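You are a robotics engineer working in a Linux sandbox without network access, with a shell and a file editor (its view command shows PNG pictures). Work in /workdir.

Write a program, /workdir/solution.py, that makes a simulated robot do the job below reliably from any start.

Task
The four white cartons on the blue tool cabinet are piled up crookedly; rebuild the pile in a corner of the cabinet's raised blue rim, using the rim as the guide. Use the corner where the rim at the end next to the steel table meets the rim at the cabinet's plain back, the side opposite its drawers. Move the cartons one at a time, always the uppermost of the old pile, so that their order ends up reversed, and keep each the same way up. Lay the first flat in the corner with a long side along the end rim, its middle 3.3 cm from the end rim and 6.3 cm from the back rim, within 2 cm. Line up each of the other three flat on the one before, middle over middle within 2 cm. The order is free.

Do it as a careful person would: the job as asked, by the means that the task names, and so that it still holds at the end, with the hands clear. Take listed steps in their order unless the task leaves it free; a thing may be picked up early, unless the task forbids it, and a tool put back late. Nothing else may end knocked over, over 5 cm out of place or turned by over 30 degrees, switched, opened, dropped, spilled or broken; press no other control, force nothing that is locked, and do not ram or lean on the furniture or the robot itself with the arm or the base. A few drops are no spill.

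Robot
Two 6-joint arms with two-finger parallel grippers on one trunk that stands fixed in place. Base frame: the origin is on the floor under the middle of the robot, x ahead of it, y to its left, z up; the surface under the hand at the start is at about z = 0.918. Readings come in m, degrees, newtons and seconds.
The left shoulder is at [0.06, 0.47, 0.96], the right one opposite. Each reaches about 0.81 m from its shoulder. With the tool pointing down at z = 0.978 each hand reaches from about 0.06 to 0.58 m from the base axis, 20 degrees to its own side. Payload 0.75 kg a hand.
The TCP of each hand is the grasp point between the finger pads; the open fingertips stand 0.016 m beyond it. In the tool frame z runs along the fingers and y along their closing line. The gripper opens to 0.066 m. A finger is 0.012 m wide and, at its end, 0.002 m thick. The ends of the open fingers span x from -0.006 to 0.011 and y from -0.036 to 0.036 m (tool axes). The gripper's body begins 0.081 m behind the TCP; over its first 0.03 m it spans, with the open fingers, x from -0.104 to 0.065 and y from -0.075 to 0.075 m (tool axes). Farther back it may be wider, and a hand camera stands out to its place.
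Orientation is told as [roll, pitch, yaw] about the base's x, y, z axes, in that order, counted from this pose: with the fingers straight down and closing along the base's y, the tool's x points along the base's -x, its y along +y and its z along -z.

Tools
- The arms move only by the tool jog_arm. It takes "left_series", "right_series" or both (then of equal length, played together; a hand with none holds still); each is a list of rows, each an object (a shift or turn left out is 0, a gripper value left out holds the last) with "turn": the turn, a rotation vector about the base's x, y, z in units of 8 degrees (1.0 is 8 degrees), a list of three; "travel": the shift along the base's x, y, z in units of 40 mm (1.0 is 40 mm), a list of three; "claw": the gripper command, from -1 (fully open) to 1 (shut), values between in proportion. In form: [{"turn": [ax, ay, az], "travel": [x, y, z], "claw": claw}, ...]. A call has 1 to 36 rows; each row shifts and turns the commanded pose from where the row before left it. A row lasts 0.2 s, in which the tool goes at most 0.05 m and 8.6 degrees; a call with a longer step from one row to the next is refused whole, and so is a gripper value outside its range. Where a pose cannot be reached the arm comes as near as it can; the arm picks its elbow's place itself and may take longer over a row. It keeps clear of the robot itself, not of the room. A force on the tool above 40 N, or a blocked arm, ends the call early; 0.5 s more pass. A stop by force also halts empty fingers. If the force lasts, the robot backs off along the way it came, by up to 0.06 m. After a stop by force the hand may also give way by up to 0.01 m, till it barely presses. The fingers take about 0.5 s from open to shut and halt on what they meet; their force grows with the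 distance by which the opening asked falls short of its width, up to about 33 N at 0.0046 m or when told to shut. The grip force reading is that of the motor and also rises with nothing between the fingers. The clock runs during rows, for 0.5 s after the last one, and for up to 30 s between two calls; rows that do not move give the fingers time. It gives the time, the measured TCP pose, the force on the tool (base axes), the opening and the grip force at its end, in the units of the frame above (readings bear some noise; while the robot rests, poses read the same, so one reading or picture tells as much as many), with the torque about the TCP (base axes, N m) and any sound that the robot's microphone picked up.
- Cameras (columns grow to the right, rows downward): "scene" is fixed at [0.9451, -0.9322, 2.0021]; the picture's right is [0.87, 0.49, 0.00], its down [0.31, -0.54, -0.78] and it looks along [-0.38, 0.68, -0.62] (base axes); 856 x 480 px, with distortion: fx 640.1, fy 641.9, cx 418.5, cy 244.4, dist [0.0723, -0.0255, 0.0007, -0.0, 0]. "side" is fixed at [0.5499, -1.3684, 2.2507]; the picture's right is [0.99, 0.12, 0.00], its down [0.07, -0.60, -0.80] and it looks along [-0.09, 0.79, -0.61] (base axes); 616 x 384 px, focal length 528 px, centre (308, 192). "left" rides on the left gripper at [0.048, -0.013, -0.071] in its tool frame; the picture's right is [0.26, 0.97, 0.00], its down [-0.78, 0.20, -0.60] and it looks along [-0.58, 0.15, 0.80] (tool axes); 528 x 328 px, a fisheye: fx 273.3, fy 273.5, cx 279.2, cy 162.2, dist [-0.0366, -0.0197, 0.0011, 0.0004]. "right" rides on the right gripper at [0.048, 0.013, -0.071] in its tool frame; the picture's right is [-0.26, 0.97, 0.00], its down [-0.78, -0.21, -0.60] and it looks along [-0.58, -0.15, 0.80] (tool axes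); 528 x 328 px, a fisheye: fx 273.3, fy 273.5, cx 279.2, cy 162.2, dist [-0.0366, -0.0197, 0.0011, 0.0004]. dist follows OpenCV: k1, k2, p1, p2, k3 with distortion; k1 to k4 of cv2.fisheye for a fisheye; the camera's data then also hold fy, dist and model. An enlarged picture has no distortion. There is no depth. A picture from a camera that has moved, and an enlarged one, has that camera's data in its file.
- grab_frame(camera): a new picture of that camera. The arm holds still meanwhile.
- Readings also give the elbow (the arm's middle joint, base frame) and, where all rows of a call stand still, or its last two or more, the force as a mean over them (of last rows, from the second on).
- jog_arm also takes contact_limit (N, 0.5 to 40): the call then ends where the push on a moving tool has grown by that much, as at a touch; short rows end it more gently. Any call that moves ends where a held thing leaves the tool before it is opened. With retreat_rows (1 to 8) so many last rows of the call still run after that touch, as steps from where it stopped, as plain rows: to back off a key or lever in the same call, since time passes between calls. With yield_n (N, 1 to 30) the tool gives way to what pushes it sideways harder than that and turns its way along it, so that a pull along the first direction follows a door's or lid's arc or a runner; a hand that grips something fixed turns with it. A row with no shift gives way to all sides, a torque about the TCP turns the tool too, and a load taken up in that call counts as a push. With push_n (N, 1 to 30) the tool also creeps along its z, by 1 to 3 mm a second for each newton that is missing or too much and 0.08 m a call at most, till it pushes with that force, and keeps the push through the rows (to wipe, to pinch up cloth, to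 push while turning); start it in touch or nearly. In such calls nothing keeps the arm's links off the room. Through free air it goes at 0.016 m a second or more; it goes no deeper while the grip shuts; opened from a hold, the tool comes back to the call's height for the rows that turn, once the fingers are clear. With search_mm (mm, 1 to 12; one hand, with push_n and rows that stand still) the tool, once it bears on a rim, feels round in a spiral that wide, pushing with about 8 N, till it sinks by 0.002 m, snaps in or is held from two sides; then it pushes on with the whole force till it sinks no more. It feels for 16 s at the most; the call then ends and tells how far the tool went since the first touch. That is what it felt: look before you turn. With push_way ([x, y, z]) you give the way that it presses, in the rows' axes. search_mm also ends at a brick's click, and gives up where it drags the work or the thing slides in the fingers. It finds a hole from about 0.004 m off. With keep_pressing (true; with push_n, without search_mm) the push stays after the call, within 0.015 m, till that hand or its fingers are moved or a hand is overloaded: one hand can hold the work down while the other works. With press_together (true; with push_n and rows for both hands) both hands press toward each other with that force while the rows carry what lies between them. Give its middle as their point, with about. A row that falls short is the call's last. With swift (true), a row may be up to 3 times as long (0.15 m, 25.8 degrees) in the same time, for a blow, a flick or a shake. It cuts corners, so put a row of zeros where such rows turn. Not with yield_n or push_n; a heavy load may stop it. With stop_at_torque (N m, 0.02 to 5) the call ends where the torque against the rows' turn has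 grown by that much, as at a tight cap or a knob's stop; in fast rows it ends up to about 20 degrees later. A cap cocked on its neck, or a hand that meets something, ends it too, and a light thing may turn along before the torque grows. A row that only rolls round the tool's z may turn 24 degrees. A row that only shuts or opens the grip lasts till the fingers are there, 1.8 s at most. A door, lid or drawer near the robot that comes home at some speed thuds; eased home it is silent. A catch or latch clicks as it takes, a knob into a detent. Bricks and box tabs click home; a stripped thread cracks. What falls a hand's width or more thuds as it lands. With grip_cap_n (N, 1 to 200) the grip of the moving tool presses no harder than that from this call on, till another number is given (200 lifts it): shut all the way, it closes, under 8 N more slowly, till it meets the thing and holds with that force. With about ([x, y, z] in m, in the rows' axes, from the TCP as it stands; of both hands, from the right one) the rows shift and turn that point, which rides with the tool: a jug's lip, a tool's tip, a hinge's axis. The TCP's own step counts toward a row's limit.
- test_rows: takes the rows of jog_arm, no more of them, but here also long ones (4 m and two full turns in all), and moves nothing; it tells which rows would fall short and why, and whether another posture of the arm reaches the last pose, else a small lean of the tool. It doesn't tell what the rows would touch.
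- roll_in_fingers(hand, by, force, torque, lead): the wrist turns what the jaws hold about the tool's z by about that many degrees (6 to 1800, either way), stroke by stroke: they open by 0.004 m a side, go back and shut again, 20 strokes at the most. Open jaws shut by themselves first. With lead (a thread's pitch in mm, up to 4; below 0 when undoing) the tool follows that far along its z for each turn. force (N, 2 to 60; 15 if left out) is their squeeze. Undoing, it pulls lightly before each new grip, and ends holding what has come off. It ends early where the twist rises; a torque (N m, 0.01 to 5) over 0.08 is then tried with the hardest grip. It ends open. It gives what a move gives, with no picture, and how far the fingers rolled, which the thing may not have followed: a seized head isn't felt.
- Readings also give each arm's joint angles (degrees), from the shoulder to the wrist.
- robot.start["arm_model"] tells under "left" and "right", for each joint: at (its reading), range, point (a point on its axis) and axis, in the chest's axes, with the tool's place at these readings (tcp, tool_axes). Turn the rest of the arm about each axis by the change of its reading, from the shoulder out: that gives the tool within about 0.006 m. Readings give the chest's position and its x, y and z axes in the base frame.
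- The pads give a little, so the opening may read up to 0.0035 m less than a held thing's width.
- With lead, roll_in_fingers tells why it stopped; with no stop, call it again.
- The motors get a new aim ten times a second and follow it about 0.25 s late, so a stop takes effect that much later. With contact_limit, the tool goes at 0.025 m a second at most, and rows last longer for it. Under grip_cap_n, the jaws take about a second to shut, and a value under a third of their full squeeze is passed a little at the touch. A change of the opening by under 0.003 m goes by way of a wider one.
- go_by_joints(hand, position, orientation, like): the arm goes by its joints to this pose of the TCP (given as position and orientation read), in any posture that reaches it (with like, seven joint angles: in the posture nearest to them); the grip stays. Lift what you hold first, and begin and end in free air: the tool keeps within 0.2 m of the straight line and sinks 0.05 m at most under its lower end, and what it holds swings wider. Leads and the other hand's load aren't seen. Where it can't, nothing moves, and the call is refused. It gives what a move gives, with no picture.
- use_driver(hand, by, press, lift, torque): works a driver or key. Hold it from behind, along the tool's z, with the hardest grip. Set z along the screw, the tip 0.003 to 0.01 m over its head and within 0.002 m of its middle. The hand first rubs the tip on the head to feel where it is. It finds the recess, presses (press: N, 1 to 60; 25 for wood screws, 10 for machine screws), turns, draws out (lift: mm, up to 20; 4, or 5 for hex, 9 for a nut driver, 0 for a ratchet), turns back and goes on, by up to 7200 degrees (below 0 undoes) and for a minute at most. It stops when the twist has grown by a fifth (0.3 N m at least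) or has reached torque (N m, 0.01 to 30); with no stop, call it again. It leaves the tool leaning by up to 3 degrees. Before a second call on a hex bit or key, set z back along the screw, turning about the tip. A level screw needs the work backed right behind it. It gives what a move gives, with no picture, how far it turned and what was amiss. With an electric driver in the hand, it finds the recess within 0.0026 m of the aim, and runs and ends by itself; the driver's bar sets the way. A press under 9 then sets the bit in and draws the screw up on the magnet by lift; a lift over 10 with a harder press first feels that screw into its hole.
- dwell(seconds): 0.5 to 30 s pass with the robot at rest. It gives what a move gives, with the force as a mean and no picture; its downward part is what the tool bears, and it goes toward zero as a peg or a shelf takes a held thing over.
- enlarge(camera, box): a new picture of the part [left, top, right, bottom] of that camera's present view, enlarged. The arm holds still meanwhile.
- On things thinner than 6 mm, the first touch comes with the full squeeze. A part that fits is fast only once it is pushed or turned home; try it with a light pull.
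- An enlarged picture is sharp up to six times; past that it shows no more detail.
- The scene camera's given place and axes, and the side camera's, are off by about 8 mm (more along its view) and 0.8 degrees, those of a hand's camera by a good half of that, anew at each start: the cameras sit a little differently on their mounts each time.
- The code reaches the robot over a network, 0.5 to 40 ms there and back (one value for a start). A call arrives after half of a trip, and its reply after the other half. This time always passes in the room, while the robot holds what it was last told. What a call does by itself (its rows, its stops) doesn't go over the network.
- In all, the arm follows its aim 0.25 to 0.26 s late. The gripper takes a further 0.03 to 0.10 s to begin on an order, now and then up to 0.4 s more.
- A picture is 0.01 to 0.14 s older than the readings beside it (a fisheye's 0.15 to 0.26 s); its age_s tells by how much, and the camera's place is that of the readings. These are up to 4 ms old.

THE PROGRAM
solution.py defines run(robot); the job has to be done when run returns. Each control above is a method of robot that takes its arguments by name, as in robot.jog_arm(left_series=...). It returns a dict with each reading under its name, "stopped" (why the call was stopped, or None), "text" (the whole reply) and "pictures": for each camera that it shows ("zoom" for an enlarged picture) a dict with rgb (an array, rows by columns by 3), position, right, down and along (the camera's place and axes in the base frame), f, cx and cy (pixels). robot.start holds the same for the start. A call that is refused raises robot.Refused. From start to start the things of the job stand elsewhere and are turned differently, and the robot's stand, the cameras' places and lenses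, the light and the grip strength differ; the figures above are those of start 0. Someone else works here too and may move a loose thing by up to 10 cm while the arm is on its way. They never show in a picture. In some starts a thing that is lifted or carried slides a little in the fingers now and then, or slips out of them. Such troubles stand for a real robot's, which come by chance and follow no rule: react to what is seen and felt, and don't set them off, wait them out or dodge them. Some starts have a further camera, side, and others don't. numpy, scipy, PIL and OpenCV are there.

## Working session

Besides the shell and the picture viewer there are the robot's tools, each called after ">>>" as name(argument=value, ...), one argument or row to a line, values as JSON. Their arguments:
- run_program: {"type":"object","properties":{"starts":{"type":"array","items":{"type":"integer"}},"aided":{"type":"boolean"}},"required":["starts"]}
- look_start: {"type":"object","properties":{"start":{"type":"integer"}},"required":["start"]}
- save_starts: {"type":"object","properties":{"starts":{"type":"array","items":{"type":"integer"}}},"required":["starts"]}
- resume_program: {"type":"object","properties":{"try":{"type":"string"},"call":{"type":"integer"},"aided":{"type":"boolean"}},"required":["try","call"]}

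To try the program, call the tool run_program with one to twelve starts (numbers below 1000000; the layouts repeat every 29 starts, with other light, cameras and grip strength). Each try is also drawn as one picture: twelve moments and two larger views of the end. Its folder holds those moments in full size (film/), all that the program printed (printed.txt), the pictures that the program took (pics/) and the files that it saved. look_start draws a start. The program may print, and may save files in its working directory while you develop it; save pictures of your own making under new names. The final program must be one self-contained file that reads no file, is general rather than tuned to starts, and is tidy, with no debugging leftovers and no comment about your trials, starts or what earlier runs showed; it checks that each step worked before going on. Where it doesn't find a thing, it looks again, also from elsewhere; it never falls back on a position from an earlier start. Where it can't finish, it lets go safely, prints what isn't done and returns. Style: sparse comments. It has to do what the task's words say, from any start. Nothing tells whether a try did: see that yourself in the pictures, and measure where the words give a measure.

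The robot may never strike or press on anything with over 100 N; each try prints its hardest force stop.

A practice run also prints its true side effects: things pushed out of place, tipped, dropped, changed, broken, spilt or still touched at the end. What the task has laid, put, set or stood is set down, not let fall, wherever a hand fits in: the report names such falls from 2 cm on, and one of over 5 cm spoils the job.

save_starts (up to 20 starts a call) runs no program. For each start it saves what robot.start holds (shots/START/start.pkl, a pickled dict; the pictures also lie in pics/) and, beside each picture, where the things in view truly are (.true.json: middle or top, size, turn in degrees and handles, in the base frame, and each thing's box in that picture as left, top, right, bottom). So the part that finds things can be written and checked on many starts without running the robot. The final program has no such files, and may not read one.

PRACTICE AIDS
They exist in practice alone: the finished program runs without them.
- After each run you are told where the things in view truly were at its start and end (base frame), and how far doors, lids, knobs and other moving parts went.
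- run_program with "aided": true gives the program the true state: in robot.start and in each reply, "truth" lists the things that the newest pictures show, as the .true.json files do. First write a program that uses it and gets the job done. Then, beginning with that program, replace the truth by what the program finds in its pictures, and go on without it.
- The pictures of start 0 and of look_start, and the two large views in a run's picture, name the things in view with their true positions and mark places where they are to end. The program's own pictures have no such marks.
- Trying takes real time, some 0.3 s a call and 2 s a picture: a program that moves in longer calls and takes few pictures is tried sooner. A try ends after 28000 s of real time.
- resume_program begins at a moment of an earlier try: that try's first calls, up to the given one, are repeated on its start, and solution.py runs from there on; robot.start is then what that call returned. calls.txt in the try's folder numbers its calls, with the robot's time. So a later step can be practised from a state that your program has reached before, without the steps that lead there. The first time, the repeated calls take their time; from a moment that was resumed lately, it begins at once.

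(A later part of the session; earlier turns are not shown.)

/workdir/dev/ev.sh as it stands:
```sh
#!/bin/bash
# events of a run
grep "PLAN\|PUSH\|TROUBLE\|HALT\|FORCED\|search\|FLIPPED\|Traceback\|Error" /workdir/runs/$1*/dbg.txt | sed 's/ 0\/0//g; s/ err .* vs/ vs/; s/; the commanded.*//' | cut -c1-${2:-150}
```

```bash
cd /workdir && cat src/p5_job.py
```

```text
CLEAR_OF_RIM = np.array([0.007, 0.014, 0.0])
AGAINST_RIM = np.array([-0.003, -0.0025, 0.0])
LEAST_HOLD = 0.006
FARTHEST_SLIDE = 0.04
MOST_MOVES = 10
MOST_TROUBLES = 14


def matches(carton, goal, metres, degrees):
    skew = np.arcsin(min(1.0, abs(carton.R[:, 0] @ goal.R[:, 1])))
    return carton.R[2, 2] > np.cos(3 * DEG) and norm(carton.t - goal.t) < metres and skew < degrees * DEG


class Job:
    def __init__(self, robot):
        self.arms = [Arm(robot, hand) for hand in HANDS]
        self.scene = Scene(robot, self.arms)
        self.active = None
        self.laid = set()
        self.moves = Counter()
        self.to_clear = []

    def goal(self, level):
        """Where this carton belongs: on the one before, and of such places the nearest to the corner's."""
        goal = self.scene.corner(level)
        if level:
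            over = self.scene.order[level - 1].t + EZ * CARTON[2]
            goal.t = over + limited((goal.t - over) * [1, 1, 0], 0.003)
        return goal

    def landing(self, level):
        """The first carton comes down beside its place, clear of the rim, and is then slid against it."""
        return self.scene.cabinet.R @ CLEAR_OF_RIM * (level == 0)

    def finished(self):
        """How many cartons, from the lowest up, are where they belong."""
        done = (carton in self.laid and carton not in self.scene.lost and matches(carton, self.goal(level), 0.014, 8)
                for level, carton in enumerate(self.scene.order))
        return sum(itertools.takewhile(bool, done))

    def travel(self, arm, pose):
        obstacles = self.scene.obstacles(arm.load) + [box for other in self.arms if other is not arm for box in other.boxes()]
        arm.follow(route(arm, pose, obstacles), 0.04 if arm.load is None else 0.025)

    def use(self, arm):
        """One arm at a time is over the cabinet; the other waits near its shoulder."""
        if self.active not in (None, arm):
            self.travel(self.active, parking(self.active))
        self.active = arm

    def hand_view(self, arm, pose):
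        """A view from this pose with camera and tool fixed by the pictures, if that works out."""
        self.use(arm)
        self.travel(arm, pose)
        view = arm.calibrate() if arm.mount is None else arm.look()
        if view is None or (self.scene.order and not self.scene.place_tool(arm, view)):
            return []
        view.camera.attach(None)
        return [view]

    def prepare(self, arm, target):
        """Finds how the hand camera and the tool truly sit."""
        poses = [pose for pitch in (45, 60) for pose in lookouts(arm, target, self.scene.obstacles(), pitch * DEG)[:2]]
        if not any(self.hand_view(arm, pose) for pose in poses):
            raise Trouble(f"the {arm.hand} hand's camera could not be lined up")

    def look_around(self, find, what):
        """Tries to find things with the fixed cameras, then also with a hand's camera from one place after another."""
        if find([]):
            return
        for choice, arm in itertools.product((0, 2, 5), self.arms):
            target = np.array([0.5, 0.15, MAT_Z])
            if self.scene.order:
                target = self.scene.cabinet.t + [0, 0.5, 0] * (self.scene.lost[0].t - self.scene.cabinet.t)
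            for pose in lookouts(arm, target, self.scene.obstacles(), None if arm.mount else 45 * DEG)[choice:choice + 1]:
                if find(self.hand_view(arm, pose)):
                    return
        raise Halt(f"{what} could not be found")

    def line_up(self, arm, grip, carton):
        """Brings the open fingers just over the carton, which has to be where the plan took it to be."""
        planned = Frame(carton.R, carton.t)
        self.travel(arm, raised(arm, grip.on(carton, HOVER), 0))
        for looks in range(4):
            if looks:
                arm.settle(grip.on(carton, ENTRY), 0.005)
            self.scene.watch(arm, carton, rough=not looks, close_ups=not looks)
            if not carton.is_at(planned, 0.012, 10):
                raise Trouble("a carton has moved")
            if looks and arm.tool.is_at(grip.on(carton, ENTRY), 0.007, 2.5):
                return
        raise Trouble("the fingers do not line up with the carton")

    def reach_round(self, arm, grip, carton):
        """Lowers the open fingers round the carton in short steps, centred on it, unless they come down on something."""
        (depth,), (away,) = grip.approach(carton.R)
        away, up, sag = carton.R @ away, carton.R @ up_axis(carton.R), arm.sag
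        for above in (0.006, -0.006, *np.arange(-0.022, 0.006 - depth, -0.016), None, None):
            goal, pressed = grip.on(carton, above), (sag - arm.sag) @ up
            if pressed > 0.016:
                raise Trouble("a finger has come down on the carton")
            if (arm.tool.t - goal.t) @ up > 0.003:
                arm.centre_on(carton, grip.across[0], 0.001 if above and above > -0.01 else 0.002)
                arm.shift(-away * min((arm.tool.t - goal.t) @ up, 0.021 - pressed), 0.006)
        self.scene.watch(arm, carton, rough=False)
        if (arm.tool.t - grip.on(carton).t) @ up > 0.007:
            raise Trouble("the fingers did not get round the carton")
        arm.centre_on(carton, grip.across[0], 0.002)

    def pick(self, arm, grip, carton):
        # A grip counts as a miss till the fingers are round the carton, so that a new try comes from elsewhere.
        arm.misses.append(grip.on(carton))
        self.line_up(arm, grip, carton)
        self.reach_round(arm, grip, carton)
        arm.misses.pop()
        self.laid.discard(carton)
        arm.set_claw(1.0)
        if not -0.008 < arm.gap - CARTON @ np.abs(grip.across[0]) < 0.003:
            raise Trouble("the fingers missed the carton")
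        across = carton.R @ grip.across[0]
        carton.t = carton.t + across * ((arm.tool.to_room(PAD) - carton.t) @ across)
        rest = Box(CARTON, carton.R, carton.t)
        carton.attach(arm.tool)
        arm.load = carton
        arm.follow([raised(arm, arm.tool, LIFT)], 0.012)
        self.scene.watch_load(arm)
        if Grips.present(arm).approach(rest.R)[0][0] < LEAST_HOLD:
            self.lower(arm, rest, 0)
            self.release(arm, rest.t[2])
            raise Trouble("the carton hung by its edge")

    def holding(self, arm, target, shift):
        """The tool pose that puts the held carton at the target's pose, shifted."""
        pose = Grips.present(arm).on(target)
        if (joint_room(arm.joints_for(pose.R, pose.t)) < -5 * DEG
                or not Grips.present(arm).fit(arm, target, self.scene.obstacles(arm.load), -0.003)[0]):
            raise Trouble("the carton has slid too far in the fingers")
        return Frame(pose.R, pose.t + shift)

    def lower(self, arm, target, aside):
        """Lines the held carton up just over the target, shifted aside, and lowers it till it rests."""
        for _ in range(3):
            arm.settle(self.holding(arm, target, aside + EZ * 0.014), 0.004)
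            self.scene.watch_load(arm)
            R, t = arm.load.pose()
            if norm((target.t + aside - t)[:2]) < 0.004 and norm(rotvec(target.R @ R.T)) < 2.5 * DEG:
                break
        return self.touch_down(arm, target.t[2])

    def touch_down(self, arm, height, steps=6, stalls=1):
        """Lowers the held carton to this height and on till the arm stops following; tells how far the aim went beyond."""
        sag, stalled = arm.sag, 0
        try:
            arm.shift(-EZ * (max(arm.load.pose()[1][2] - height, 0) + 0.002), 0.005)
            for _ in range(steps):
                before = arm.tool.t[2]
                arm.shift(-EZ * 0.004, 0.005)
                stalled = stalled + 1 if before - arm.tool.t[2] < 0.002 else 0
                if stalled == stalls:
                    break
        except Trouble:
            if not arm.holds() or arm.load.pose()[1][2] > height + 0.006:
                raise
            return 0.0
        return max((sag - arm.sag)[2], 0.0)

    def place(self, arm, target, level=None):
        """Sets the held carton down at the target. One for the new pile is checked as it rests, and set right."""
        scene, carton, aside = self.scene, arm.load, self.landing(level)
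        self.travel(arm, raised(arm, self.holding(arm, target, aside), LIFT))
        scene.watch_load(arm, close_ups=True, bases=[other for other in scene.others(carton) if rests_on(target, other)])
        pressed = self.lower(arm, target, aside)
        if level is not None:
            scene.watch_load(arm, close_ups=True, floor=target.t[2] - CARTON[2] / 2)
            if level == 0:
                arm.follow([self.holding(arm, target, scene.cabinet.R @ AGAINST_RIM + EZ * 0.7 * pressed)], 0.004)
                self.touch_down(arm, target.t[2])
            elif not Frame(*carton.pose()).is_at(target, 0.005, 4):
                arm.shift(EZ * (pressed + 0.012), 0.006)
                self.lower(arm, target, aside)
        self.release(arm, target.t[2])

    def release(self, arm, height):
        """Lets go of a carton that rests at this height, draws the fingers out and sees where it lies."""
        grip, carton = Grips.present(arm), arm.let_go()
        arm.set_claw(-1.0)
        carton.R, carton.t[2] = levelled(carton.R), height
        (depth,), (away,) = grip.approach(carton.R)
        out = [Frame(arm.tool.R, arm.tool.t + carton.R @ away * max(depth + above, 0)) for above in (-0.005, ENTRY, HOVER)]
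        arm.follow([*out[:2], raised(arm, out[2], 0)], 0.012)
        self.scene.watch(arm, carton, close_ups=True)

    def set_down_by_feel(self, arm):
        """Sets the held carton down on what is under it, however far it has slid or tipped in the fingers."""
        height = self.scene.floor_under(arm.load) + half_height(levelled(arm.load.pose()[0]))
        self.touch_down(arm, height + FARTHEST_SLIDE, 18, 2)
        self.release(arm, height)

    def push(self, arm, carton, poses, way):
        self.travel(arm, poses[0])
        before = carton.t.copy()
        with contextlib.suppress(Trouble):
            self.scene.watch(arm, carton)
        poses = [Frame(pose.R, pose.t + carton.t - before) for pose in poses]
        arm.set_claw(1 - 2 * PUSH_GAP / OPEN_GAP)
        arm.settle(poses[0], 0.004)
        arm.follow(poses[1:2], 0.012)
        arm.settle(poses[1], 0.004)
        arm.follow(poses[2:4], 0.008)
        carton.t = carton.t + way
        self.scene.lost.append(carton)
        arm.follow(poses[4:], 0.015)

    def put_aside(self, arm):
        """Sets the held carton on a free spot of the mat, lying as it does now, or else right where it is."""
        scene, grip = self.scene, Grips.present(arm)
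        spots = free_spots(scene, arm.load, levelled(arm.load.pose()[0]))
        move = best_spot(spots, [(arm, grip, grip.strain(arm, *spots[:2]))], scene.obstacles(arm.load))
        if move is not None:
            with contextlib.suppress(Unseen):
                self.place(arm, move[-1])
        if arm.load is not None:
            self.set_down_by_feel(arm)

    def withdraw(self):
        """Empties the working hand and takes it out of the way."""
        arm = self.active
        if arm is None:
            return
        if arm.load is not None and arm.holds():
            self.put_aside(arm)
        elif arm.load is not None:
            self.scene.lost.append(arm.let_go())
        if arm.holds() and arm.gap < OPEN_GAP - 0.002:
            arm.set_claw(-1.0)
        clear = raised(arm, arm.tool, 0.05)
        for _ in range(2):
            if arm.tool.t[2] < min(clear.t[2] - 0.02, MAT_Z + 0.25):
                arm.follow([clear], 0.015)
        if arm.gap < OPEN_GAP - 0.002:
            arm.set_claw(-1.0)
        self.use(None)

    def next_move(self):
        """The carton to move next and its goal; one that is only in the way has none."""
        scene, level = self.scene, self.finished()
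        carton, goal = scene.order[level], self.goal(level)
        needed = np.concatenate([goal.to_room(CARTON_POINTS) + shift for shift in (0, self.landing(level))])
        in_way = (self.to_clear or scene.cover(carton)
                  or [other for other in scene.order[level + 1:] if other.distance(needed).min() < 0.008])
        while in_way:
            carton, goal = in_way[0], None
            in_way = scene.cover(carton)
        return carton, goal

    def make_room(self, carton):
        """Has the nearest neighbour of a carton that no hand can get at set aside, and then that carton."""
        gaps = {other: other.distance(carton.to_room(CARTON_POINTS)).min() for other in self.scene.others(carton)
                if other not in self.to_clear and not self.scene.cover(other)}
        if min(gaps.values(), default=np.inf) > 0.15:
            raise Halt("a carton is out of reach")
        self.to_clear = [min(gaps, key=gaps.get)] + (self.to_clear or [carton])

    def step(self):
        """Takes the next carton a step on; tells whether the one to move after that shows where it should."""
        scene = self.scene
        carton, goal = self.next_move()
        if self.moves[carton] == MOST_MOVES:
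            raise Halt("a carton will not stay where it is put")
        move = plan_move(scene, carton, goal, 4.0 * 3 ** self.moves[carton])
        arm, *plan = move or plan_push(scene, carton) or [None]
        if arm is None:
            self.make_room(carton)
            return True
        if not arm.sightings:
            self.prepare(arm, carton.t)
            return True
        self.use(arm)
        if move is None:
            self.moves[carton] += 1
            self.push(arm, carton, *plan)
            return False
        grip, target = plan
        self.pick(arm, grip, carton)
        self.moves[carton] += 1
        final = goal is not None and norm(target.t - goal.t) < 1e-6
        self.place(arm, target, scene.order.index(carton) if final else None)
        self.to_clear = [other for other in self.to_clear if other is not carton]
        if final and (matches(carton, goal, 0.009, 5) or self.moves[carton] > 4):
            self.laid.add(carton)
        if self.finished() == 4:
            return False
        following = self.next_move()[0]
        return following is carton or scene.confirm(following, scene.close_ups(following.t))

    def take_stock(self):
        """Clears the view and finds the pile or, later on, every carton."""
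        self.withdraw()
        if self.scene.order:
            self.look_around(self.scene.search, "a carton")
        else:
            for arm in self.arms:
                arm.follow([parking(arm)])
            self.look_around(self.scene.survey, "the pile")

    def work(self):
        for _ in range(MOST_TROUBLES):
            try:
                self.take_stock()
                while self.finished() < 4:
                    if not self.step():
                        self.take_stock()
                self.use(None)
                return
            except Trouble as trouble:
                print(f"Looking again, since {trouble}.")
        raise Halt("too much went wrong")

    def give_up(self):
        """Sets down what is held and draws the hand back, as far as that can be done."""
        arm = self.active
        for _ in range(3):
            try:
                return self.withdraw()
            except (Trouble, Halt):
                if arm.load is not None and arm.holds():
                    with contextlib.suppress(Trouble):
                        self.set_down_by_feel(arm)


def run(robot):
    job = Job(robot)
    try:
        job.work()
        print("Done: the four cartons are piled in the corner.")
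    except (Trouble, Halt, robot.Refused) as reason:
        print(f"Not done: {reason}. Only {job.finished()} of the four cartons are piled in the corner.")
        with contextlib.suppress(robot.Refused):
            job.give_up()
```

```bash
cd /workdir && cat src/p4_plan.py; cat src/p3_scene.py
```

```text
ENTRY = 0.012
HOVER = 0.04
LIFT = 0.03
REACH = 0.59
PUSH_GAP = 0.014


def hand_points(gap):
    finger = np.array([a + s * (b - a) for a, b in itertools.combinations(FINGER_HULL, 2) for s in (0.0, 0.3, 0.6, 1.0)])
    finger = np.unique(finger + EY * gap / 2, axis=0)
    return np.concatenate([finger, finger * [1, -1, 1], *(surface(*part) for part in HAND_PARTS)])


HAND_POINTS = hand_points(OPEN_GAP)
CARTON_POINTS = surface(CARTON)


def clearance(arm, R, t, obstacles, points=HAND_POINTS):
    """The least distance of hand and arm from the obstacles at each of a row of tool poses."""
    hand = points @ np.swapaxes(R, 1, 2) + t[:, None]
    limbs = np.stack([end - back * axes[..., 2] for axes, end in links(arm.hand, arm.joints_for(R, t))[:2]
                      for back in np.arange(0, 0.3, 0.04)], 1)
    return np.min([np.minimum(box.distance(hand).min(1), box.distance(limbs).min(1) - 0.045) for box in obstacles], 0)


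def raised(arm, pose, height):
    """The pose lifted, and drawn toward the shoulder as far as the arm's reach asks."""
    t = pose.t + EZ * height
    wrist = t - arm.rest.t - WRIST * (arm.rest.R.T @ pose.R)[:, 2] - SHOULDERS[arm.hand]
    excess = norm(wrist[:2]) - np.sqrt(max(REACH ** 2 - wrist[2] ** 2, 0))
    return Frame(pose.R, t - max(excess, 0) * unit(wrist * [1, 1, 0]))


def ways(arm, start, goal):
    """Ways to the goal: straight, sloping, over the top, round a corner, and with a step aside at either end."""
    def over(a, b, level):
        return [raised(arm, pose, level - pose.t[2]) for pose in (a, b)] + [goal]

    low, high = sorted((start, goal), key=lambda pose: pose.t[2])
    top = high.t[2]
    yield [goal]
    for share, rise in grid((0.25, 0.4, 0.55, 0.7), (0.0, 0.015)):
        R = turn(share * rotvec(low.R @ high.R.T)) @ high.R
        yield [raised(arm, Frame(R, high.t + share * (low.t - high.t) * [1, 1, 0]), rise), goal]
    for rise in np.arange(0, 0.25, 0.03):
        yield over(start, goal, top + rise)
    for (near, far), share in itertools.product(((start, goal), (goal, start)), (0.6, 1.0)):
        yield [Frame(near.R, near.t + EY * share * (far.t - near.t)), goal]
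    for length, rise, angle in grid((0.05, 0.1), (0.01, 0.05, 0.12), np.arange(8) * np.pi / 4):
        aside = length * turn(EZ * angle)[:, 0]
        yield over(Frame(start.R, start.t + aside), goal, top + rise)
        yield over(start, Frame(goal.R, goal.t + aside), top + rise)


def route(arm, goal, obstacles, wanted=0.03):
    """The first way to the goal that keeps its distance, or else the best one, bent till it keeps the most."""
    points = HAND_POINTS
    if arm.load is not None:
        points = np.concatenate([points, arm.tool.to_local(arm.load.to_room(CARTON_POINTS))])

    def judged(way):
        q = arm.path(way)
        room = joint_room(q)
        if room.min() < min(0, room[0], room[-1]) - 2 * DEG:
            return np.inf, np.inf, False, way
        R, t = arm.pose_at(q)
        clear = clearance(arm, R, t, obstacles, points)
        # Next to a tight end the way may be as tight, but it has to widen from there.
        allowed = np.min([clear[i] + 0.15 * norm(t - t[i]) for i in (0, -1)], 0)
        short = np.maximum(np.minimum(wanted, allowed) - clear, 0)
        short = short.max() + short.mean()
        free = clear.min() > min(0.01, clear[0] - 0.003, clear[-1] - 0.003)
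        return short + 0.02 * norm(np.diff(t, axis=0)).sum(), short, free, way

    best = (np.inf, np.inf, False, [goal])
    for way in ways(arm, Frame(*arm.tool.pose()), goal):
        outcome = judged(way)
        if outcome[1] < 0.005:
            return way
        best = min(best, outcome, key=lambda outcome: outcome[0])
    q = arm.path(best[-1])
    q, chance = q[np.linspace(0, len(q) - 1, 7).astype(int)[1:-1]], np.random.default_rng(0)
    bent = judged([*map(Frame, *arm.pose_at(q)), goal])
    for _ in range(300):
        bump = np.exp(-((np.arange(5) - chance.uniform(-1, 5)) / 1.2) ** 2)
        trial = q + np.outer(bump, chance.normal(size=6) * [1, 1, 1.5, 2, 2, 2]) * chance.choice((1.5, 4)) * DEG
        outcome = judged([*map(Frame, *arm.pose_at(trial)), goal])
        if outcome[0] < bent[0]:
            q, bent = trial, outcome
        if bent[1] < 0.005:
            break
    *_, free, way = min(best, bent, key=lambda outcome: (not outcome[2], outcome[0]))
    if not free:
        raise Trouble(f"the {arm.hand} arm has no free way")
    return way


class Grips:
    """Ways to hold a carton, in its own frame: the tool's axes, the place of the pads and the axis between them."""

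    def __init__(self, R, pad, across, cost):
        self.R, self.pad, self.across, self.cost = R, pad, across, cost

    @classmethod
    def every(cls):
        """On each of the four long faces, either way round: tilted, off the middle, leaning, deep or shallow."""
        pitch, offset, lean, depth = grid(np.arange(-15, 76, 5) * DEG, np.arange(-0.04, 0.041, 0.01),
                                          np.array([0, -5, 5]) * DEG, (0.021, 0.015)).T
        cost = (offset / 0.018) ** 2 + (lean / (3.5 * DEG)) ** 2 + (depth < 0.02)
        parts = []
        for roll, yaw in grid(np.arange(4) * np.pi / 2, (0, np.pi)):
            face = np.rint(turn(EX * roll) @ turn(EZ * yaw))
            pad = np.outer(-offset, EX) + np.outer(half_height(face.T) - depth, EZ)
            parts.append((face @ about(EY, -pitch) @ TOOL_DOWN @ about(EX, lean), pad @ face.T,
                          np.tile(face[:, 1], (len(pad), 1)), cost))
        R, pad, across, cost = (np.concatenate(column) for column in zip(*parts))
        from_lens = Box(CARTON).distance(pad + R @ (LENS - PAD))
        return cls(R, pad, across, cost + (np.maximum(0.028 - from_lens, 0) / 0.006) ** 2)[np.flatnonzero(from_lens > 0.012)]

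    @classmethod
    def present(cls, arm):
        R = arm.load.R.T
        return cls(R[None], (R @ (PAD - arm.load.t))[None], np.rint(R[None, :, 1]), np.zeros(1))

    def __getitem__(self, which):
        return Grips(*(column[np.atleast_1d(which)] for column in (self.R, self.pad, self.across, self.cost)))

    def approach(self, R):
        """With the carton turned by R: how far the pads are under its upper face, and the way out per metre of rise."""
        up = up_axis(R.reshape(-1, 3, 3)[0])
        back = unit((self.R[..., 2] * self.across).sum(-1, keepdims=True) * self.across - self.R[..., 2])
        return np.abs(up) @ CARTON / 2 - self.pad @ up, (back + up) / np.maximum(1 + back @ up, 0.1)[:, None]

    def poses(self, R, t, above=None):
        """Tool poses for carton poses by grips: holding, or with the pads so far above the carton."""
        depth, away = self.approach(R)
        pad = self.pad if above is None else self.pad + (depth + above)[:, None] * away
        return R[..., None, :, :] @ self.R, (pad - self.R @ PAD) @ np.swapaxes(R, -1, -2) + t[..., None, :]

    def on(self, carton, above=None):
        R, t = self.poses(carton.R, carton.t, above)
        return Frame(R[0], t[0])

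    def awkwardness(self, R):
        """Grows with the tool's tilt on a carton turned by R; endless where the grip does not come from above."""
        up, depth = up_axis(R), self.approach(R)[0]
        pitch = np.arctan2(-self.R[..., 0] @ up, -self.R[..., 2] @ up) / DEG
        usable = (np.abs(self.across @ up) < 0.5) & (depth > 0.004) & (depth < 0.055) & (pitch > -62) & (pitch < 78)
        return np.where(usable, ((pitch - 15) / 42) ** 2 + (np.maximum(pitch - 45, 0) / 11) ** 2 + (depth / 0.04) ** 4, np.inf)

    def strain(self, arm, R, t):
        """Grows as the arm has to stretch or comes near a pose at which it has missed; endless where it cannot reach."""
        axes, place = self.poses(R, t)
        q = np.stack([arm.joints_for(axes, place), arm.joints_for(*self.poses(R, t, ENTRY))])
        bend = q[..., 2].min(0) / DEG
        cost = (np.maximum(48 - bend, 0) / 12) ** 2 + (np.maximum(36 - bend, 0) / 4) ** 2
        for miss in arm.misses:
            cost += 2 * np.exp(-(norm(place - miss.t) / 0.03) ** 2 - (norm(norm(axes - miss.R)) / 0.3) ** 2)
        return np.where(joint_room(q).min(0) > 0, cost, np.inf)

    def fit(self, arm, carton, obstacles, margin=0.008):
        """Which of the grips get to the carton and away from it without touching anything."""
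        free = np.arange(len(self.R))
        for above in (None, ENTRY, HOVER):
            if len(free):
                R, t = self[free].poses(carton.R, carton.t, above)
                free = free[(clearance(arm, R, t, obstacles) > margin) & (clearance(arm, R, t, [carton]) > -0.002)]
        return np.isin(np.arange(len(self.R)), free)


GRIPS = Grips.every()


def both_ways(carton):
    return [Box(CARTON, carton.R @ turn(EZ * angle), carton.t) for angle in (0, np.pi)]


def handy_grips(arm, poses, obstacles, most, lies=()):
    """The best grips that serve at all these poses of a carton, and also in these lies, with what each costs."""
    cost = GRIPS.cost + sum(GRIPS.awkwardness(R) for R in (*lies, *(pose.R for pose in poses)))
    usable = np.flatnonzero(np.isfinite(cost))
    for pose in poses:
        cost[usable] += GRIPS[usable].strain(arm, pose.R, pose.t)
    usable = np.argsort(cost)[:np.isfinite(cost).sum()]
    chosen = np.zeros(0, int)
    for first in range(0, len(usable), 40):
        some = usable[first:first + 40]
        for pose in poses:
            some = some[GRIPS[some].fit(arm, pose, obstacles)]
        chosen = np.r_[chosen, some][:most]
        if len(chosen) == most:
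            break
    return GRIPS[chosen], cost[chosen]


def direct_moves(scene, carton, goal):
    for arm, target in itertools.product(scene.arms, both_ways(goal)):
        grips, cost = handy_grips(arm, [carton, target], scene.obstacles(carton), 1)
        if len(cost):
            yield cost[0], arm, grips, target


def free_spots(scene, carton, lie):
    """Poses on the mat for a carton in this lie that keep off the rim, the corner and the other cartons."""
    table = grid(np.linspace(-0.17, 0.11, 9), np.linspace(-0.27, 0.27, 17), np.arange(0, 360, 15) * DEG)
    R = scene.cabinet.R @ about(EZ, table[:, 2]) @ lie
    t = scene.cabinet.to_room(np.c_[table[:, :2], np.full(len(table), half_height(lie))])
    outline = surface(CARTON, step=0.04) @ np.swapaxes(R, 1, 2) + t[:, None]
    free = scene.cabinet.over_mat(outline, -0.014).all(1)
    for other in (*scene.others(carton), scene.corner()):
        free &= other.distance(outline).min(1) > 0.05
    cost = (norm(t - carton.pose()[1]) / 0.3) ** 2 + np.sin(table[:, 2]) ** 2 + ~scene.cabinet.over_mat(outline, -0.04).all(1)
    return R[free], t[free], cost[free]


def best_spot(spots, visits, obstacles):
    """The cheapest spot that each visit (arm, grips, their costs) can get at, with its cost and the first grip."""
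    R, t, spot_cost = spots
    total = spot_cost + sum(cost.min(1) for _, _, cost in visits)
    for i in np.argsort(total)[:min(np.isfinite(total).sum(), 80)]:
        spot, chosen = Box(CARTON, R[i], t[i]), []
        for arm, grips, cost in visits:
            some = np.argsort(cost[i])[:min(np.isfinite(cost[i]).sum(), 6)]
            chosen += [(cost[i, j], arm, grips[j]) for j in some[grips[some].fit(arm, spot, obstacles)][:1]]
        if len(chosen) == len(visits):
            return spot_cost[i] + sum(choice[0] for choice in chosen), *chosen[0][1:], spot
    return None


def moves_aside(scene, carton, lie, onward):
    """Moves that set the carton on the mat in this lie, such that one more move gets it to one of onward (poses, lies)."""
    (R, t, spot_cost), obstacles = free_spots(scene, carton, lie), scene.obstacles(carton)
    if not onward:
        spot_cost = spot_cost + (norm(t - scene.corner().t) / 0.2) ** 2 + 9 * (norm(t - carton.t) < 0.06)

    def visits(ends):
        for arm, (poses, lies) in itertools.product(scene.arms, ends):
            grips, cost = handy_grips(arm, poses, obstacles, 40, (lie, *lies))
            if len(cost):
                yield arm, grips, cost + grips.strain(arm, R, t)

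    legs = [visits(ends) for ends in ([([carton], [])], onward) if ends]
    moves = (best_spot((R, t, spot_cost), pair, obstacles) for pair in itertools.product(*legs))
    return [move for move in moves if move is not None]


def plan_move(scene, carton, goal, detour):
    """The arm, the grip and the carton's next pose on its way to the goal, or just out of the way.

    A carton that has turned over is first stood on end, from where it can be laid the right way up.
    """
    moves, to_goal = [], []
    if goal is not None:
        moves, to_goal = list(direct_moves(scene, carton, goal)), [([pose], []) for pose in both_ways(goal)]
    if min((move[0] for move in moves), default=np.inf) > detour:
        moves += [(cost + detour, *rest) for cost, *rest in moves_aside(scene, carton, UPRIGHT, to_goal)]
    standing, as_it_is = [ON_END, ON_END.T], [levelled(carton.R)]
    for lies, onward in ((standing, to_goal), ([UPRIGHT], []), (standing, []),
                         (as_it_is, [([], [lie]) for lie in standing]), (as_it_is, [])):
        moves = moves or [move for lie in lies for move in moves_aside(scene, carton, lie, onward)]
    return min(moves, key=lambda move: move[0])[1:] if moves else None


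def strokes(scene, arm, carton, way):
    """Rows of tool poses that come down behind the carton and push it by way, each with its cost."""
    along = unit(way)
    reach = np.max((carton.t - carton.corners()) @ along)
    heading, pitch, lean, aside = grid(np.arange(-180, 180, 22.5) * DEG, np.arange(-30, 61, 15) * DEG,
                                       np.arange(-30, 31, 15) * DEG, (0, -0.008, 0.008)).T
    R = about(EZ, np.arctan2(along[1], along[0]) + heading) @ about(EX, lean) @ about(EY, -pitch) @ TOOL_DOWN
    touch = np.r_[carton.t[:2], MAT_Z + 0.023] - reach * along + np.outer(aside, np.cross(EZ, along)) - R @ PAD
    steps = [-0.02 * along + 0.07 * EZ, -0.02 * along, way / 2, way, way - 0.015 * along, way - 0.02 * along + 0.07 * EZ]
    cost = ((pitch / DEG - 15) / 40) ** 2 + (lean / (20 * DEG)) ** 2 + (aside / 0.005) ** 2 + 4 * np.sin(heading) ** 2
    free = np.flatnonzero(np.min([joint_room(arm.joints_for(R, touch + step)) for step in steps], 0) > 0)
    for i, step in enumerate(steps):
        obstacles = scene.obstacles(None if i < 2 else carton)
        clear = clearance(arm, R[free], touch[free] + step, obstacles, hand_points(PUSH_GAP))
        cost[free] += (0.015 / np.maximum(clear, 0.001)) ** 2
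        free = free[clear > 0.007]
    return [(cost[j], [Frame(R[j], touch[j] + step) for step in steps]) for j in free]


def plan_push(scene, carton):
    """The arm, the stroke and the shift that push a carton out of a spot too tight for a grip."""
    obstacles, pushes = scene.obstacles(carton), []
    outline = carton.to_room(CARTON_POINTS)
    along = unit(carton.R[:, 0] * [1, 1, 0])
    for sign in (-1, 1):
        for length in np.arange(0.01, 0.2, 0.01):
< truncated lines 292-311 >
... target, the handiest first."""
    found = []
    for bearing, radius in grid(np.arange(-80, 81, 20) * DEG, (0.2, 0.3, 0.4)):
        wrist = SHOULDERS[arm.hand] + [radius * np.cos(bearing), radius * np.sin(bearing), 0.36]
        way = target - wrist
        tilt = np.clip(np.arctan2(norm(way[:2]), -way[2] - 0.13) - 37 * DEG, 0, None) if pitch is None else pitch
        R = turn(EZ * np.arctan2(way[1], way[0])) @ turn(-EY * tilt) @ TOOL_DOWN
        pose = Frame(R, wrist + WRIST * R[:, 2])
        if joint_room(arm.joints_for(R, pose.t)) > 0 and clearance(arm, R[None], pose.t[None], obstacles)[0] > 0.05:
            found.append((abs(norm(way[:2]) - 0.4) + radius / 2, pose))
    return [pose for _, pose in sorted(found, key=lambda f: f[0])]


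def rests_on(upper, lower):
    return upper.t[2] > lower.t[2] + 0.015 and lower.distance(np.r_[upper.t[:2], lower.t[2]]) < 0.01


class Scene:
    """Where the cabinet and the cartons are, kept up from the pictures."""

    def __init__(self, robot, arms):
        self.robot, self.arms = robot, arms
        self.names = [name for name in ("scene", "side") if name in robot.start["pictures"]]
        self.wide = {}
        self.cabinet = None
        self.order = []
        self.lost = []
        self.label = None

    @property
    def cartons(self):
        return [carton for carton in self.order if carton not in self.lost]

    def others(self, carton):
        return [other for other in self.cartons if other is not carton]

    def cover(self, carton):
        return [other for other in self.others(carton) if other.parent is None and rests_on(other, carton)]

    def floor_under(self, carton):
        t = carton.pose()[1]
        return max([MAT_Z] + [other.t[2] + half_height(other.R) for other in self.others(carton)
                              if other.t[2] < t[2] and other.distance(np.r_[t[:2], other.t[2]]) < 0.01])

    def corner(self, level=0):
        place = (FROM_BACK_RIM - MAT[0] / 2, FROM_END_RIM - MAT[1] / 2, (level + 0.5) * CARTON[2])
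        return Box(CARTON, self.cabinet.R, self.cabinet.to_room(place))

    def obstacles(self, but=None):
        """What the hands have to keep clear of; the space over the steel table counts as taken."""
        if not self.order:
            return [Box((1.0, 3.0, 2.14), t=(0.77, 0, 0))]
        body = Box((*(MAT + 2 * RIM_WIDTH), 1.0), t=(0, 0, -0.5), parent=self.cabinet)
        table = [Box((1.0, 1.0, 1.0), t=(0.5 - MAT[0] / 2, -0.5 - beyond - MAT[1] / 2, height - 0.5), parent=self.cabinet)
                 for beyond, height in ((0.08, 0.06), (0.22, 0.32))]
        return [body, *table, *self.cabinet.rims, *self.others(but)]

    def fixed_view(self, picture, camera):
        view = View(picture, camera)
        view.screens = [box for arm in self.arms for box in arm.boxes()]
        return view

    def close_ups(self, centre, radius=0.13):
        views = []
        for name, wide in self.wide.items():
            uv, valid = wide.project(centre)
            if valid and wide.in_picture(uv):
                zoom = np.clip(wide.size[1] / 2 * norm(centre - wide.camera.t) / (radius * wide.focal[1]), 1, 6)
                size = np.ceil(wide.size / zoom)
                corner = np.clip(np.rint(uv - size / 2), 0, wide.size - size)
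                box = [int(v) for v in (*corner, *(corner + size))]
                picture = self.robot.enlarge(camera=name, box=box)["pictures"]["zoom"]
                views.append(self.fixed_view(picture, Frame(parent=wide.camera)))
        return views

    def fit(self, views, spreads, more=()):
        shaky = {view.camera: spread(0.0015, 0.05) for view in views
                 if any(view.camera.parent is wide.camera for wide in self.wide.values())}
        return Fit(lambda: scene_samples(views, self.cabinet, [*self.cartons, *more]), {**shaky, **spreads})

    def survey(self, extra):
        """Finds the cabinet and the old pile, and ties the cameras to them."""
        self.order = []
        for name in self.names:
            picture = self.robot.grab_frame(camera=name)["pictures"][name]
            self.wide[name] = self.fixed_view(picture, camera_frame(picture))
        wide = list(self.wide.values())
        self.cabinet = guess_cabinet(wide + extra)
        cameras = {**{view.camera: spread(0.008, 0.6) for view in wide}, **{view.camera: spread(0.01, 3.5) for view in extra}}
        fit = self.fit(wide + extra, {self.cabinet: spread((0.02, 0.02, 0), (0, 0, 2)), **cameras}).solve()
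        if fit.support(self.cabinet)[0] < 0.5:
            return False
        place = (UPRIGHT, MAT_Z + 3 * CARTON[2], around(self.cabinet.t, 0.4, 0.01))
        pile, close = self.find_more(wide + extra, extra, [place], 4, {camera: spread(0.004, 0.3) for camera in cameras})
        self.order = pile if len(pile) == 4 else []
        prints = [label for carton in self.order for label in labels(close, carton, self.others(carton))]
        if prints:
            self.label = unit(sum(prints) - sum(prints)[::-1])
        return bool(self.order)

    def find_more(self, views, extra, places, most, cameras):
        """The unknown carton that shows best at these places (lie, floor, spots), those under it, and close views."""
        known = self.cartons
        found = sorted((outcome for place in places for outcome in find_cartons(views, self.cabinet, known, *place, 0.01, 3)),
                       key=lambda outcome: -outcome[0])
        for _ in range(2):
            if not found or found[0][1] < 0.3:
                break
            centre = found[0][2].t
            guesses = [carton for _, _, carton in found if norm(carton.t - centre) < 0.07][:8]
            found = [outcome for outcome in found if norm(outcome[2].t - centre) >= 0.07]
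            close = self.close_ups(centre - EZ * (centre[2] - self.floor_under(guesses[0])) / 2) + extra
            fits = fit_carton(close, self.cabinet, known, [guess for guess in guesses if tilt_of(guess.R) < DEG])
            if known:
                fits += [(merit - 2 - 0.1 * abs(merit), share, carton)
                         for merit, share, carton in fit_carton(close, self.cabinet, known, guesses, free=True)]
            top = max(fits, key=lambda outcome: outcome[0])[2]
            self.fit(views + close, {top: freedom(top, 0.004, 3), **cameras}, [top]).solve(12, 2, 12.0)
            count = 1 + round((top.t[2] - half_height(top.R) - self.floor_under(top)) / CARTON[2])
            pile = find_under(close, self.cabinet, known, top, min(count, most) if tilt_of(top.R) < DEG else 1)
            final = self.fit(views + close, {**{carton: freedom(carton, 0.003, 2) for carton in pile}, **cameras}, pile).refine()
            if final.shows(top, close, 20, 0) > 0.65 and np.mean([final.support(carton)[0] for carton in pile]) > 0.5:
                return pile, close
        return [], []

    def likely_places(self):
        """Where lost cartons may lie: any way on the mat, flat on another, or piled on each other."""
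        floors = [(MAT_Z, around(self.cabinet.t, 0.4, 0.01))]
        leaning = [(lie, *floors[0]) for lie in LEANING_LIES]
        floors += [(top.t[2] + half_height(top.R), around(top.t, 0.06, 0.01)) for top in self.cartons if not self.cover(top)]
        return (leaning + [(lie, *floor) for floor in floors for lie in FLAT_LIES]
                + [(UPRIGHT, z + i * CARTON[2], spots) for z, spots in floors for i in range(1, len(self.lost))])

    def read_label(self, carton, views):
        """Turns the carton's frame over if its print shows that it lies the other way up; tells whether it did."""
        scores = [] if self.label is None else [label @ self.label for label in labels(views, carton, self.others(carton))]
        other_way = max(scores, key=abs, default=0) < -0.25
        if other_way:
            carton.R = carton.R @ turn(EX * np.pi)
        return other_way

    def confirm(self, carton, views):
        """Whether a carton at rest shows at or near its place, as far as it is in sight; brings the place up to date."""
        before = Frame(carton.R, carton.t)
        if tilt_of(carton.R) < DEG and not self.cover(carton):
            others = self.others(carton)
            guesses = guess_carton(views, self.cabinet, others, carton.R, carton.t[2] - half_height(carton.R),
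                                   around(carton.t, 0.035, 0.005), 0.005, 3)
            fits = fit_carton(views, self.cabinet, others, [carton, *guesses])
            take_pose(carton, max(fits, key=lambda f: f[0] - norm(f[2].t - before.t) / 0.005)[2])
        fit = self.fit(views, {carton: freedom(carton, 0.004, 3)}).solve(12, 2, 12.0)
        if fit.shows(carton, views, 15, 0) < 0.65:
            carton.R, carton.t = before.R, before.t
        return fit.shows(carton, views, 15, 1) >= 0.65

    def search(self, extra):
        """Finds the lost cartons and checks the others from the top down; those that have gone are lost in turn."""
        views = self.close_ups(self.cabinet.t, 0.3) + extra
        last, close = {}, []
        for checking in (True, False):
            while self.lost:
                found, near = self.find_more(views, extra, self.likely_places(), len(self.lost), {})
                if not found:
                    break
                close += near
                for seen in found:
                    carton = self.lost.pop()
                    last.setdefault(carton, Frame(carton.R, carton.t))
                    carton.R, carton.t = seen.R, seen.t
            known = sorted(self.cartons, key=lambda c: -c.t[2]) if checking else []
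            for carton in known:
                if not self.confirm(carton, views + close) and not self.cover(carton):
                    self.lost.append(carton)
        found = [Frame(carton.R, carton.t) for carton in last if carton not in self.lost]
        last.update({carton: Frame(carton.R, carton.t) for carton in self.lost if carton not in last})
        owners = min(itertools.permutations(last, len(found)),
                     key=lambda owners: sum(norm(last[a].t - b.t) ** 2 for a, b in zip(owners, found)))
        self.lost = [carton for carton in last if carton not in owners]
        for carton, pose in last.items():
            carton.R, carton.t = pose.R, pose.t
        for carton, seen in zip(owners, found):
            take_pose(carton, seen)
        for carton in owners:
            self.read_label(carton, close)
        return not self.lost

    def place_tool(self, arm, view):
        """Fixes a tool from afar, by the rim."""
        fit = self.fit([view], {arm.tool: spread((0.018, 0.018, 0.008), 3.5)}).solve(120, 4, 40.0)
        share, count = fit.support(self.cabinet)
        if share < 0.5 or count < 20:
            fit.apply(0 * fit.x)
            return False
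        arm.accept_tool()
        return True

    def watch(self, arm, carton, rough=True, close_ups=False):
        """Fixes the tool and a carton at rest against each other with the hand camera."""
        views = [arm.look()] + (self.close_ups(carton.t) if close_ups else [])
        beside = {other: freedom(other, 0.001, 0.7) for other in self.others(carton) if close_ups}
        fits = ((self.fit(views, {arm.tool: spread(*tool), carton: freedom(carton, *own), **beside}), tries, width)
                for tool, own, tries, width in (((0.003, 1), (0.0015, 1), 12, 12.0), ((0.006, 2), (0.003, 2), 40, 24.0),
                                                ((0.009, 3), (0.012, 8), 100, 36.0))[rough:])
        if not widening(fits, lambda fit: min(fit.shows(carton, views[:1], 12, 0), 0.1 + fit.shows(carton, views[1:], 25, 1),
                                              0.15 + fit.shows(self.cabinet, views[:1], 25, 1))):
            raise Trouble("a carton is not where it was")
        if close_ups:
            tilting = self.fit(views, {arm.tool: spread(0.005, 1.5), carton: spread(0.005, 8)}).solve(30, 3, 20.0)
            if tilt_of(carton.R) < 3 * DEG:
                tilting.apply(0 * tilting.x)
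            self.read_label(carton, views)
        arm.accept_tool()

    def fit_load(self, carton, views, start, slide, tries=40, width=24.0):
        """How well the held carton shows in the views, and at which pose in the tool, when fitted from start."""
        trial = Box(CARTON, start.R, start.t, carton.parent)
        fit = Fit(lambda: [carton_samples(view, trial, self.cabinet, self.others(carton)) for view in views], {trial: slide})
        return fit.solve(tries, 3, width).shows(trial, views, 15, 0), Frame(trial.R, trial.t)

    def find_load(self, arm, close_ups):
        """Fixes the held carton in the tool and gives the views. The fixed cameras tell if it has slid a long way."""
        carton, views = arm.load, [arm.look()]
        little, much = spread((0.005, 0.001, 0.005), (2, 5, 2)), spread((0.015, 0.002, 0.015), (1, 12, 1))
        share, pose = self.fit_load(carton, views, carton, little)
        if close_ups or share < 0.85:
            views += self.close_ups(carton.pose()[1] - EZ * 0.03)
            trust, rough = self.fit_load(carton, views[1:], carton, much, 80, 48.0)
            if trust < 0.6:
                trust, rough = 0.0, Frame(carton.R, carton.t - 0.02 * arm.tool.R[2])
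            rough.t[1] = carton.t[1]
            share, pose = max((share, pose), self.fit_load(carton, views[:1], rough, little),
                              key=lambda fit: fit[0] - trust * fit[1].off(rough, 0.05, 50) - fit[1].off(carton, 0.3, 300))
            if share < 0.6 and trust > 0.75:
                share, pose = trust, rough
        if share < 0.6:
            raise Unseen("the carton is not seen between the fingers")
        carton.R, carton.t = pose.R, pose.t
        return views

    def watch_load(self, arm, close_ups=False, bases=(), floor=None):
        """Fixes the held carton in the tool, and the tool in the room.

        The bases must still show where they were. If the carton rests on a floor, that gives its height.
        """
        carton, views = arm.load, self.find_load(arm, close_ups)
        free = np.ones(3)
        if floor is not None:
            R, t = carton.pose()
            arm.tool.t, free = arm.tool.t + EZ * (floor + half_height(R) - t[2]), np.array([1.5, 1.5, 0.2])
        fits = ((self.fit(views, {arm.tool: spread(metres * free, degrees), carton: spread(0.001, 0.5)}), tries, width)
                for metres, degrees, tries, width in ((0.0035, 1.5, 20, 20.0), (0.009, 3, 80, 36.0)))
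        if widening(fits, lambda fit: 0.1 + min(fit.shows(carton, views[1:], 25, 1), fit.shows(self.cabinet, views[:1], 25, 1))):
            arm.accept_tool()
        if close_ups and self.read_label(carton, views):
            raise Trouble("the carton is the other way up")
        if bases:
            fit = self.fit(views, {arm.tool: spread(0, 0)}).refine((3, 2.5))
            if min(fit.shows(base, views, 30, 1) for base in bases) < 0.4:
                raise Trouble("the new pile is not where it was")
```

```bash
cd /workdir && dev/ev.sh 029_start361 | cut -c1-170; ls runs/029_start366 runs/029_start366/film | head -40; sed -n 25,32p runs/029_start366/calls.txt | cut -c1-250
```

```text
[  6   5.9] PLAN 0.1s #0 left grip 45/0/0/15 from 0.505 0.122 1.030 -5 U to 0.351 -0.068 0.910 -0 U direct
[  9  17.6] PLAN 0.1s #0 left grip 45/0/0/15 from 0.505 0.122 1.030 -5 U to 0.351 -0.068 0.910 -0 U direct
[ 52  64.9] PLAN 0.1s #1 left grip 50/0/0/21 from 0.495 0.127 0.990 16 U to 0.351 -0.068 0.950 -0 U direct
[ 71  91.5] TROUBLE a move ended early (stopped in row 11 (left hand): the held thing left the tool
[ 78 100.5] search 35.4s   
[ 78 100.5] PLAN 1.2s #1 right grip 50/20/0/21 from 0.460 0.033 0.920 -0 S~2 to 0.375 0.061 0.951 -5 E RELAY
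[ 81 140.9] PLAN 1.2s #1 right grip 50/20/0/21 from 0.460 0.033 0.920 -0 S~2 to 0.375 0.061 0.951 -5 E RELAY
[ 96 161.5] TROUBLE a carton has left the fingers
[ 97 162.2] TROUBLE a move ended early (stopped in row 1 (right hand): the held thing left the tool
[104 170.6] search 35.4s   
[104 170.6] PLAN 1.2s #1 right grip 50/20/0/21 from 0.452 0.034 0.920 1 S~2 to 0.375 0.061 0.951 -5 E RELAY
[109 212.4] TROUBLE a carton is not where it was
[115 220.5] search 33.8s 99/336 96/87 98/105 98/51 | 99/206 99/62 99/77 94/51 | 99/112 99/173 85/193 97/104 | 100/117 99/114 94/128 96/80  
[115 220.5] PLAN 1.2s #1 right grip 45/20/0/21 from 0.361 0.033 0.920 1 S~2 to 0.375 0.061 0.951 -5 E RELAY
[149 299.9] PLAN 0.1s #1 right grip -45/20/0/41 from 0.373 0.062 0.951 162 E to 0.351 -0.068 0.950 -0 U direct
[190 359.5] PLAN 0.6s #2 left grip 45/0/-5/21 from 0.506 0.122 0.950 161 U to 0.351 -0.068 0.990 180 U direct
[231 409.2] PLAN 0.8s #3 left grip 15/0/0/21 from 0.500 0.123 0.910 0 U to 0.410 0.094 0.910 30 U RELAY
[264 449.1] PLAN 0.1s #3 right grip 40/0/0/21 from 0.410 0.095 0.910 30 U to 0.351 -0.068 1.030 -0 U direct
[307 504.0] search 1.6s   
runs/029_start366:
calls.txt
dbg.txt
film
film.png
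pics
printed.txt
rec.pkl
solution.py

runs/029_start366/film:
00_0s.png
01_12s.png
02_37s.png
03_57s.png
04_78s.png
05_102s.png
06_123s.png
07_155s.png
08_181s.png
09_216s.png
10_277s.png
11_326s.png
25 44.1 s jog_arm
26 45.1 s dwell
27 45.2 s grab_frame
28 46.6 s jog_arm
29 50.3 s jog_arm
30 51.3 s dwell
31 51.4 s grab_frame
32 51.5 s enlarge
```

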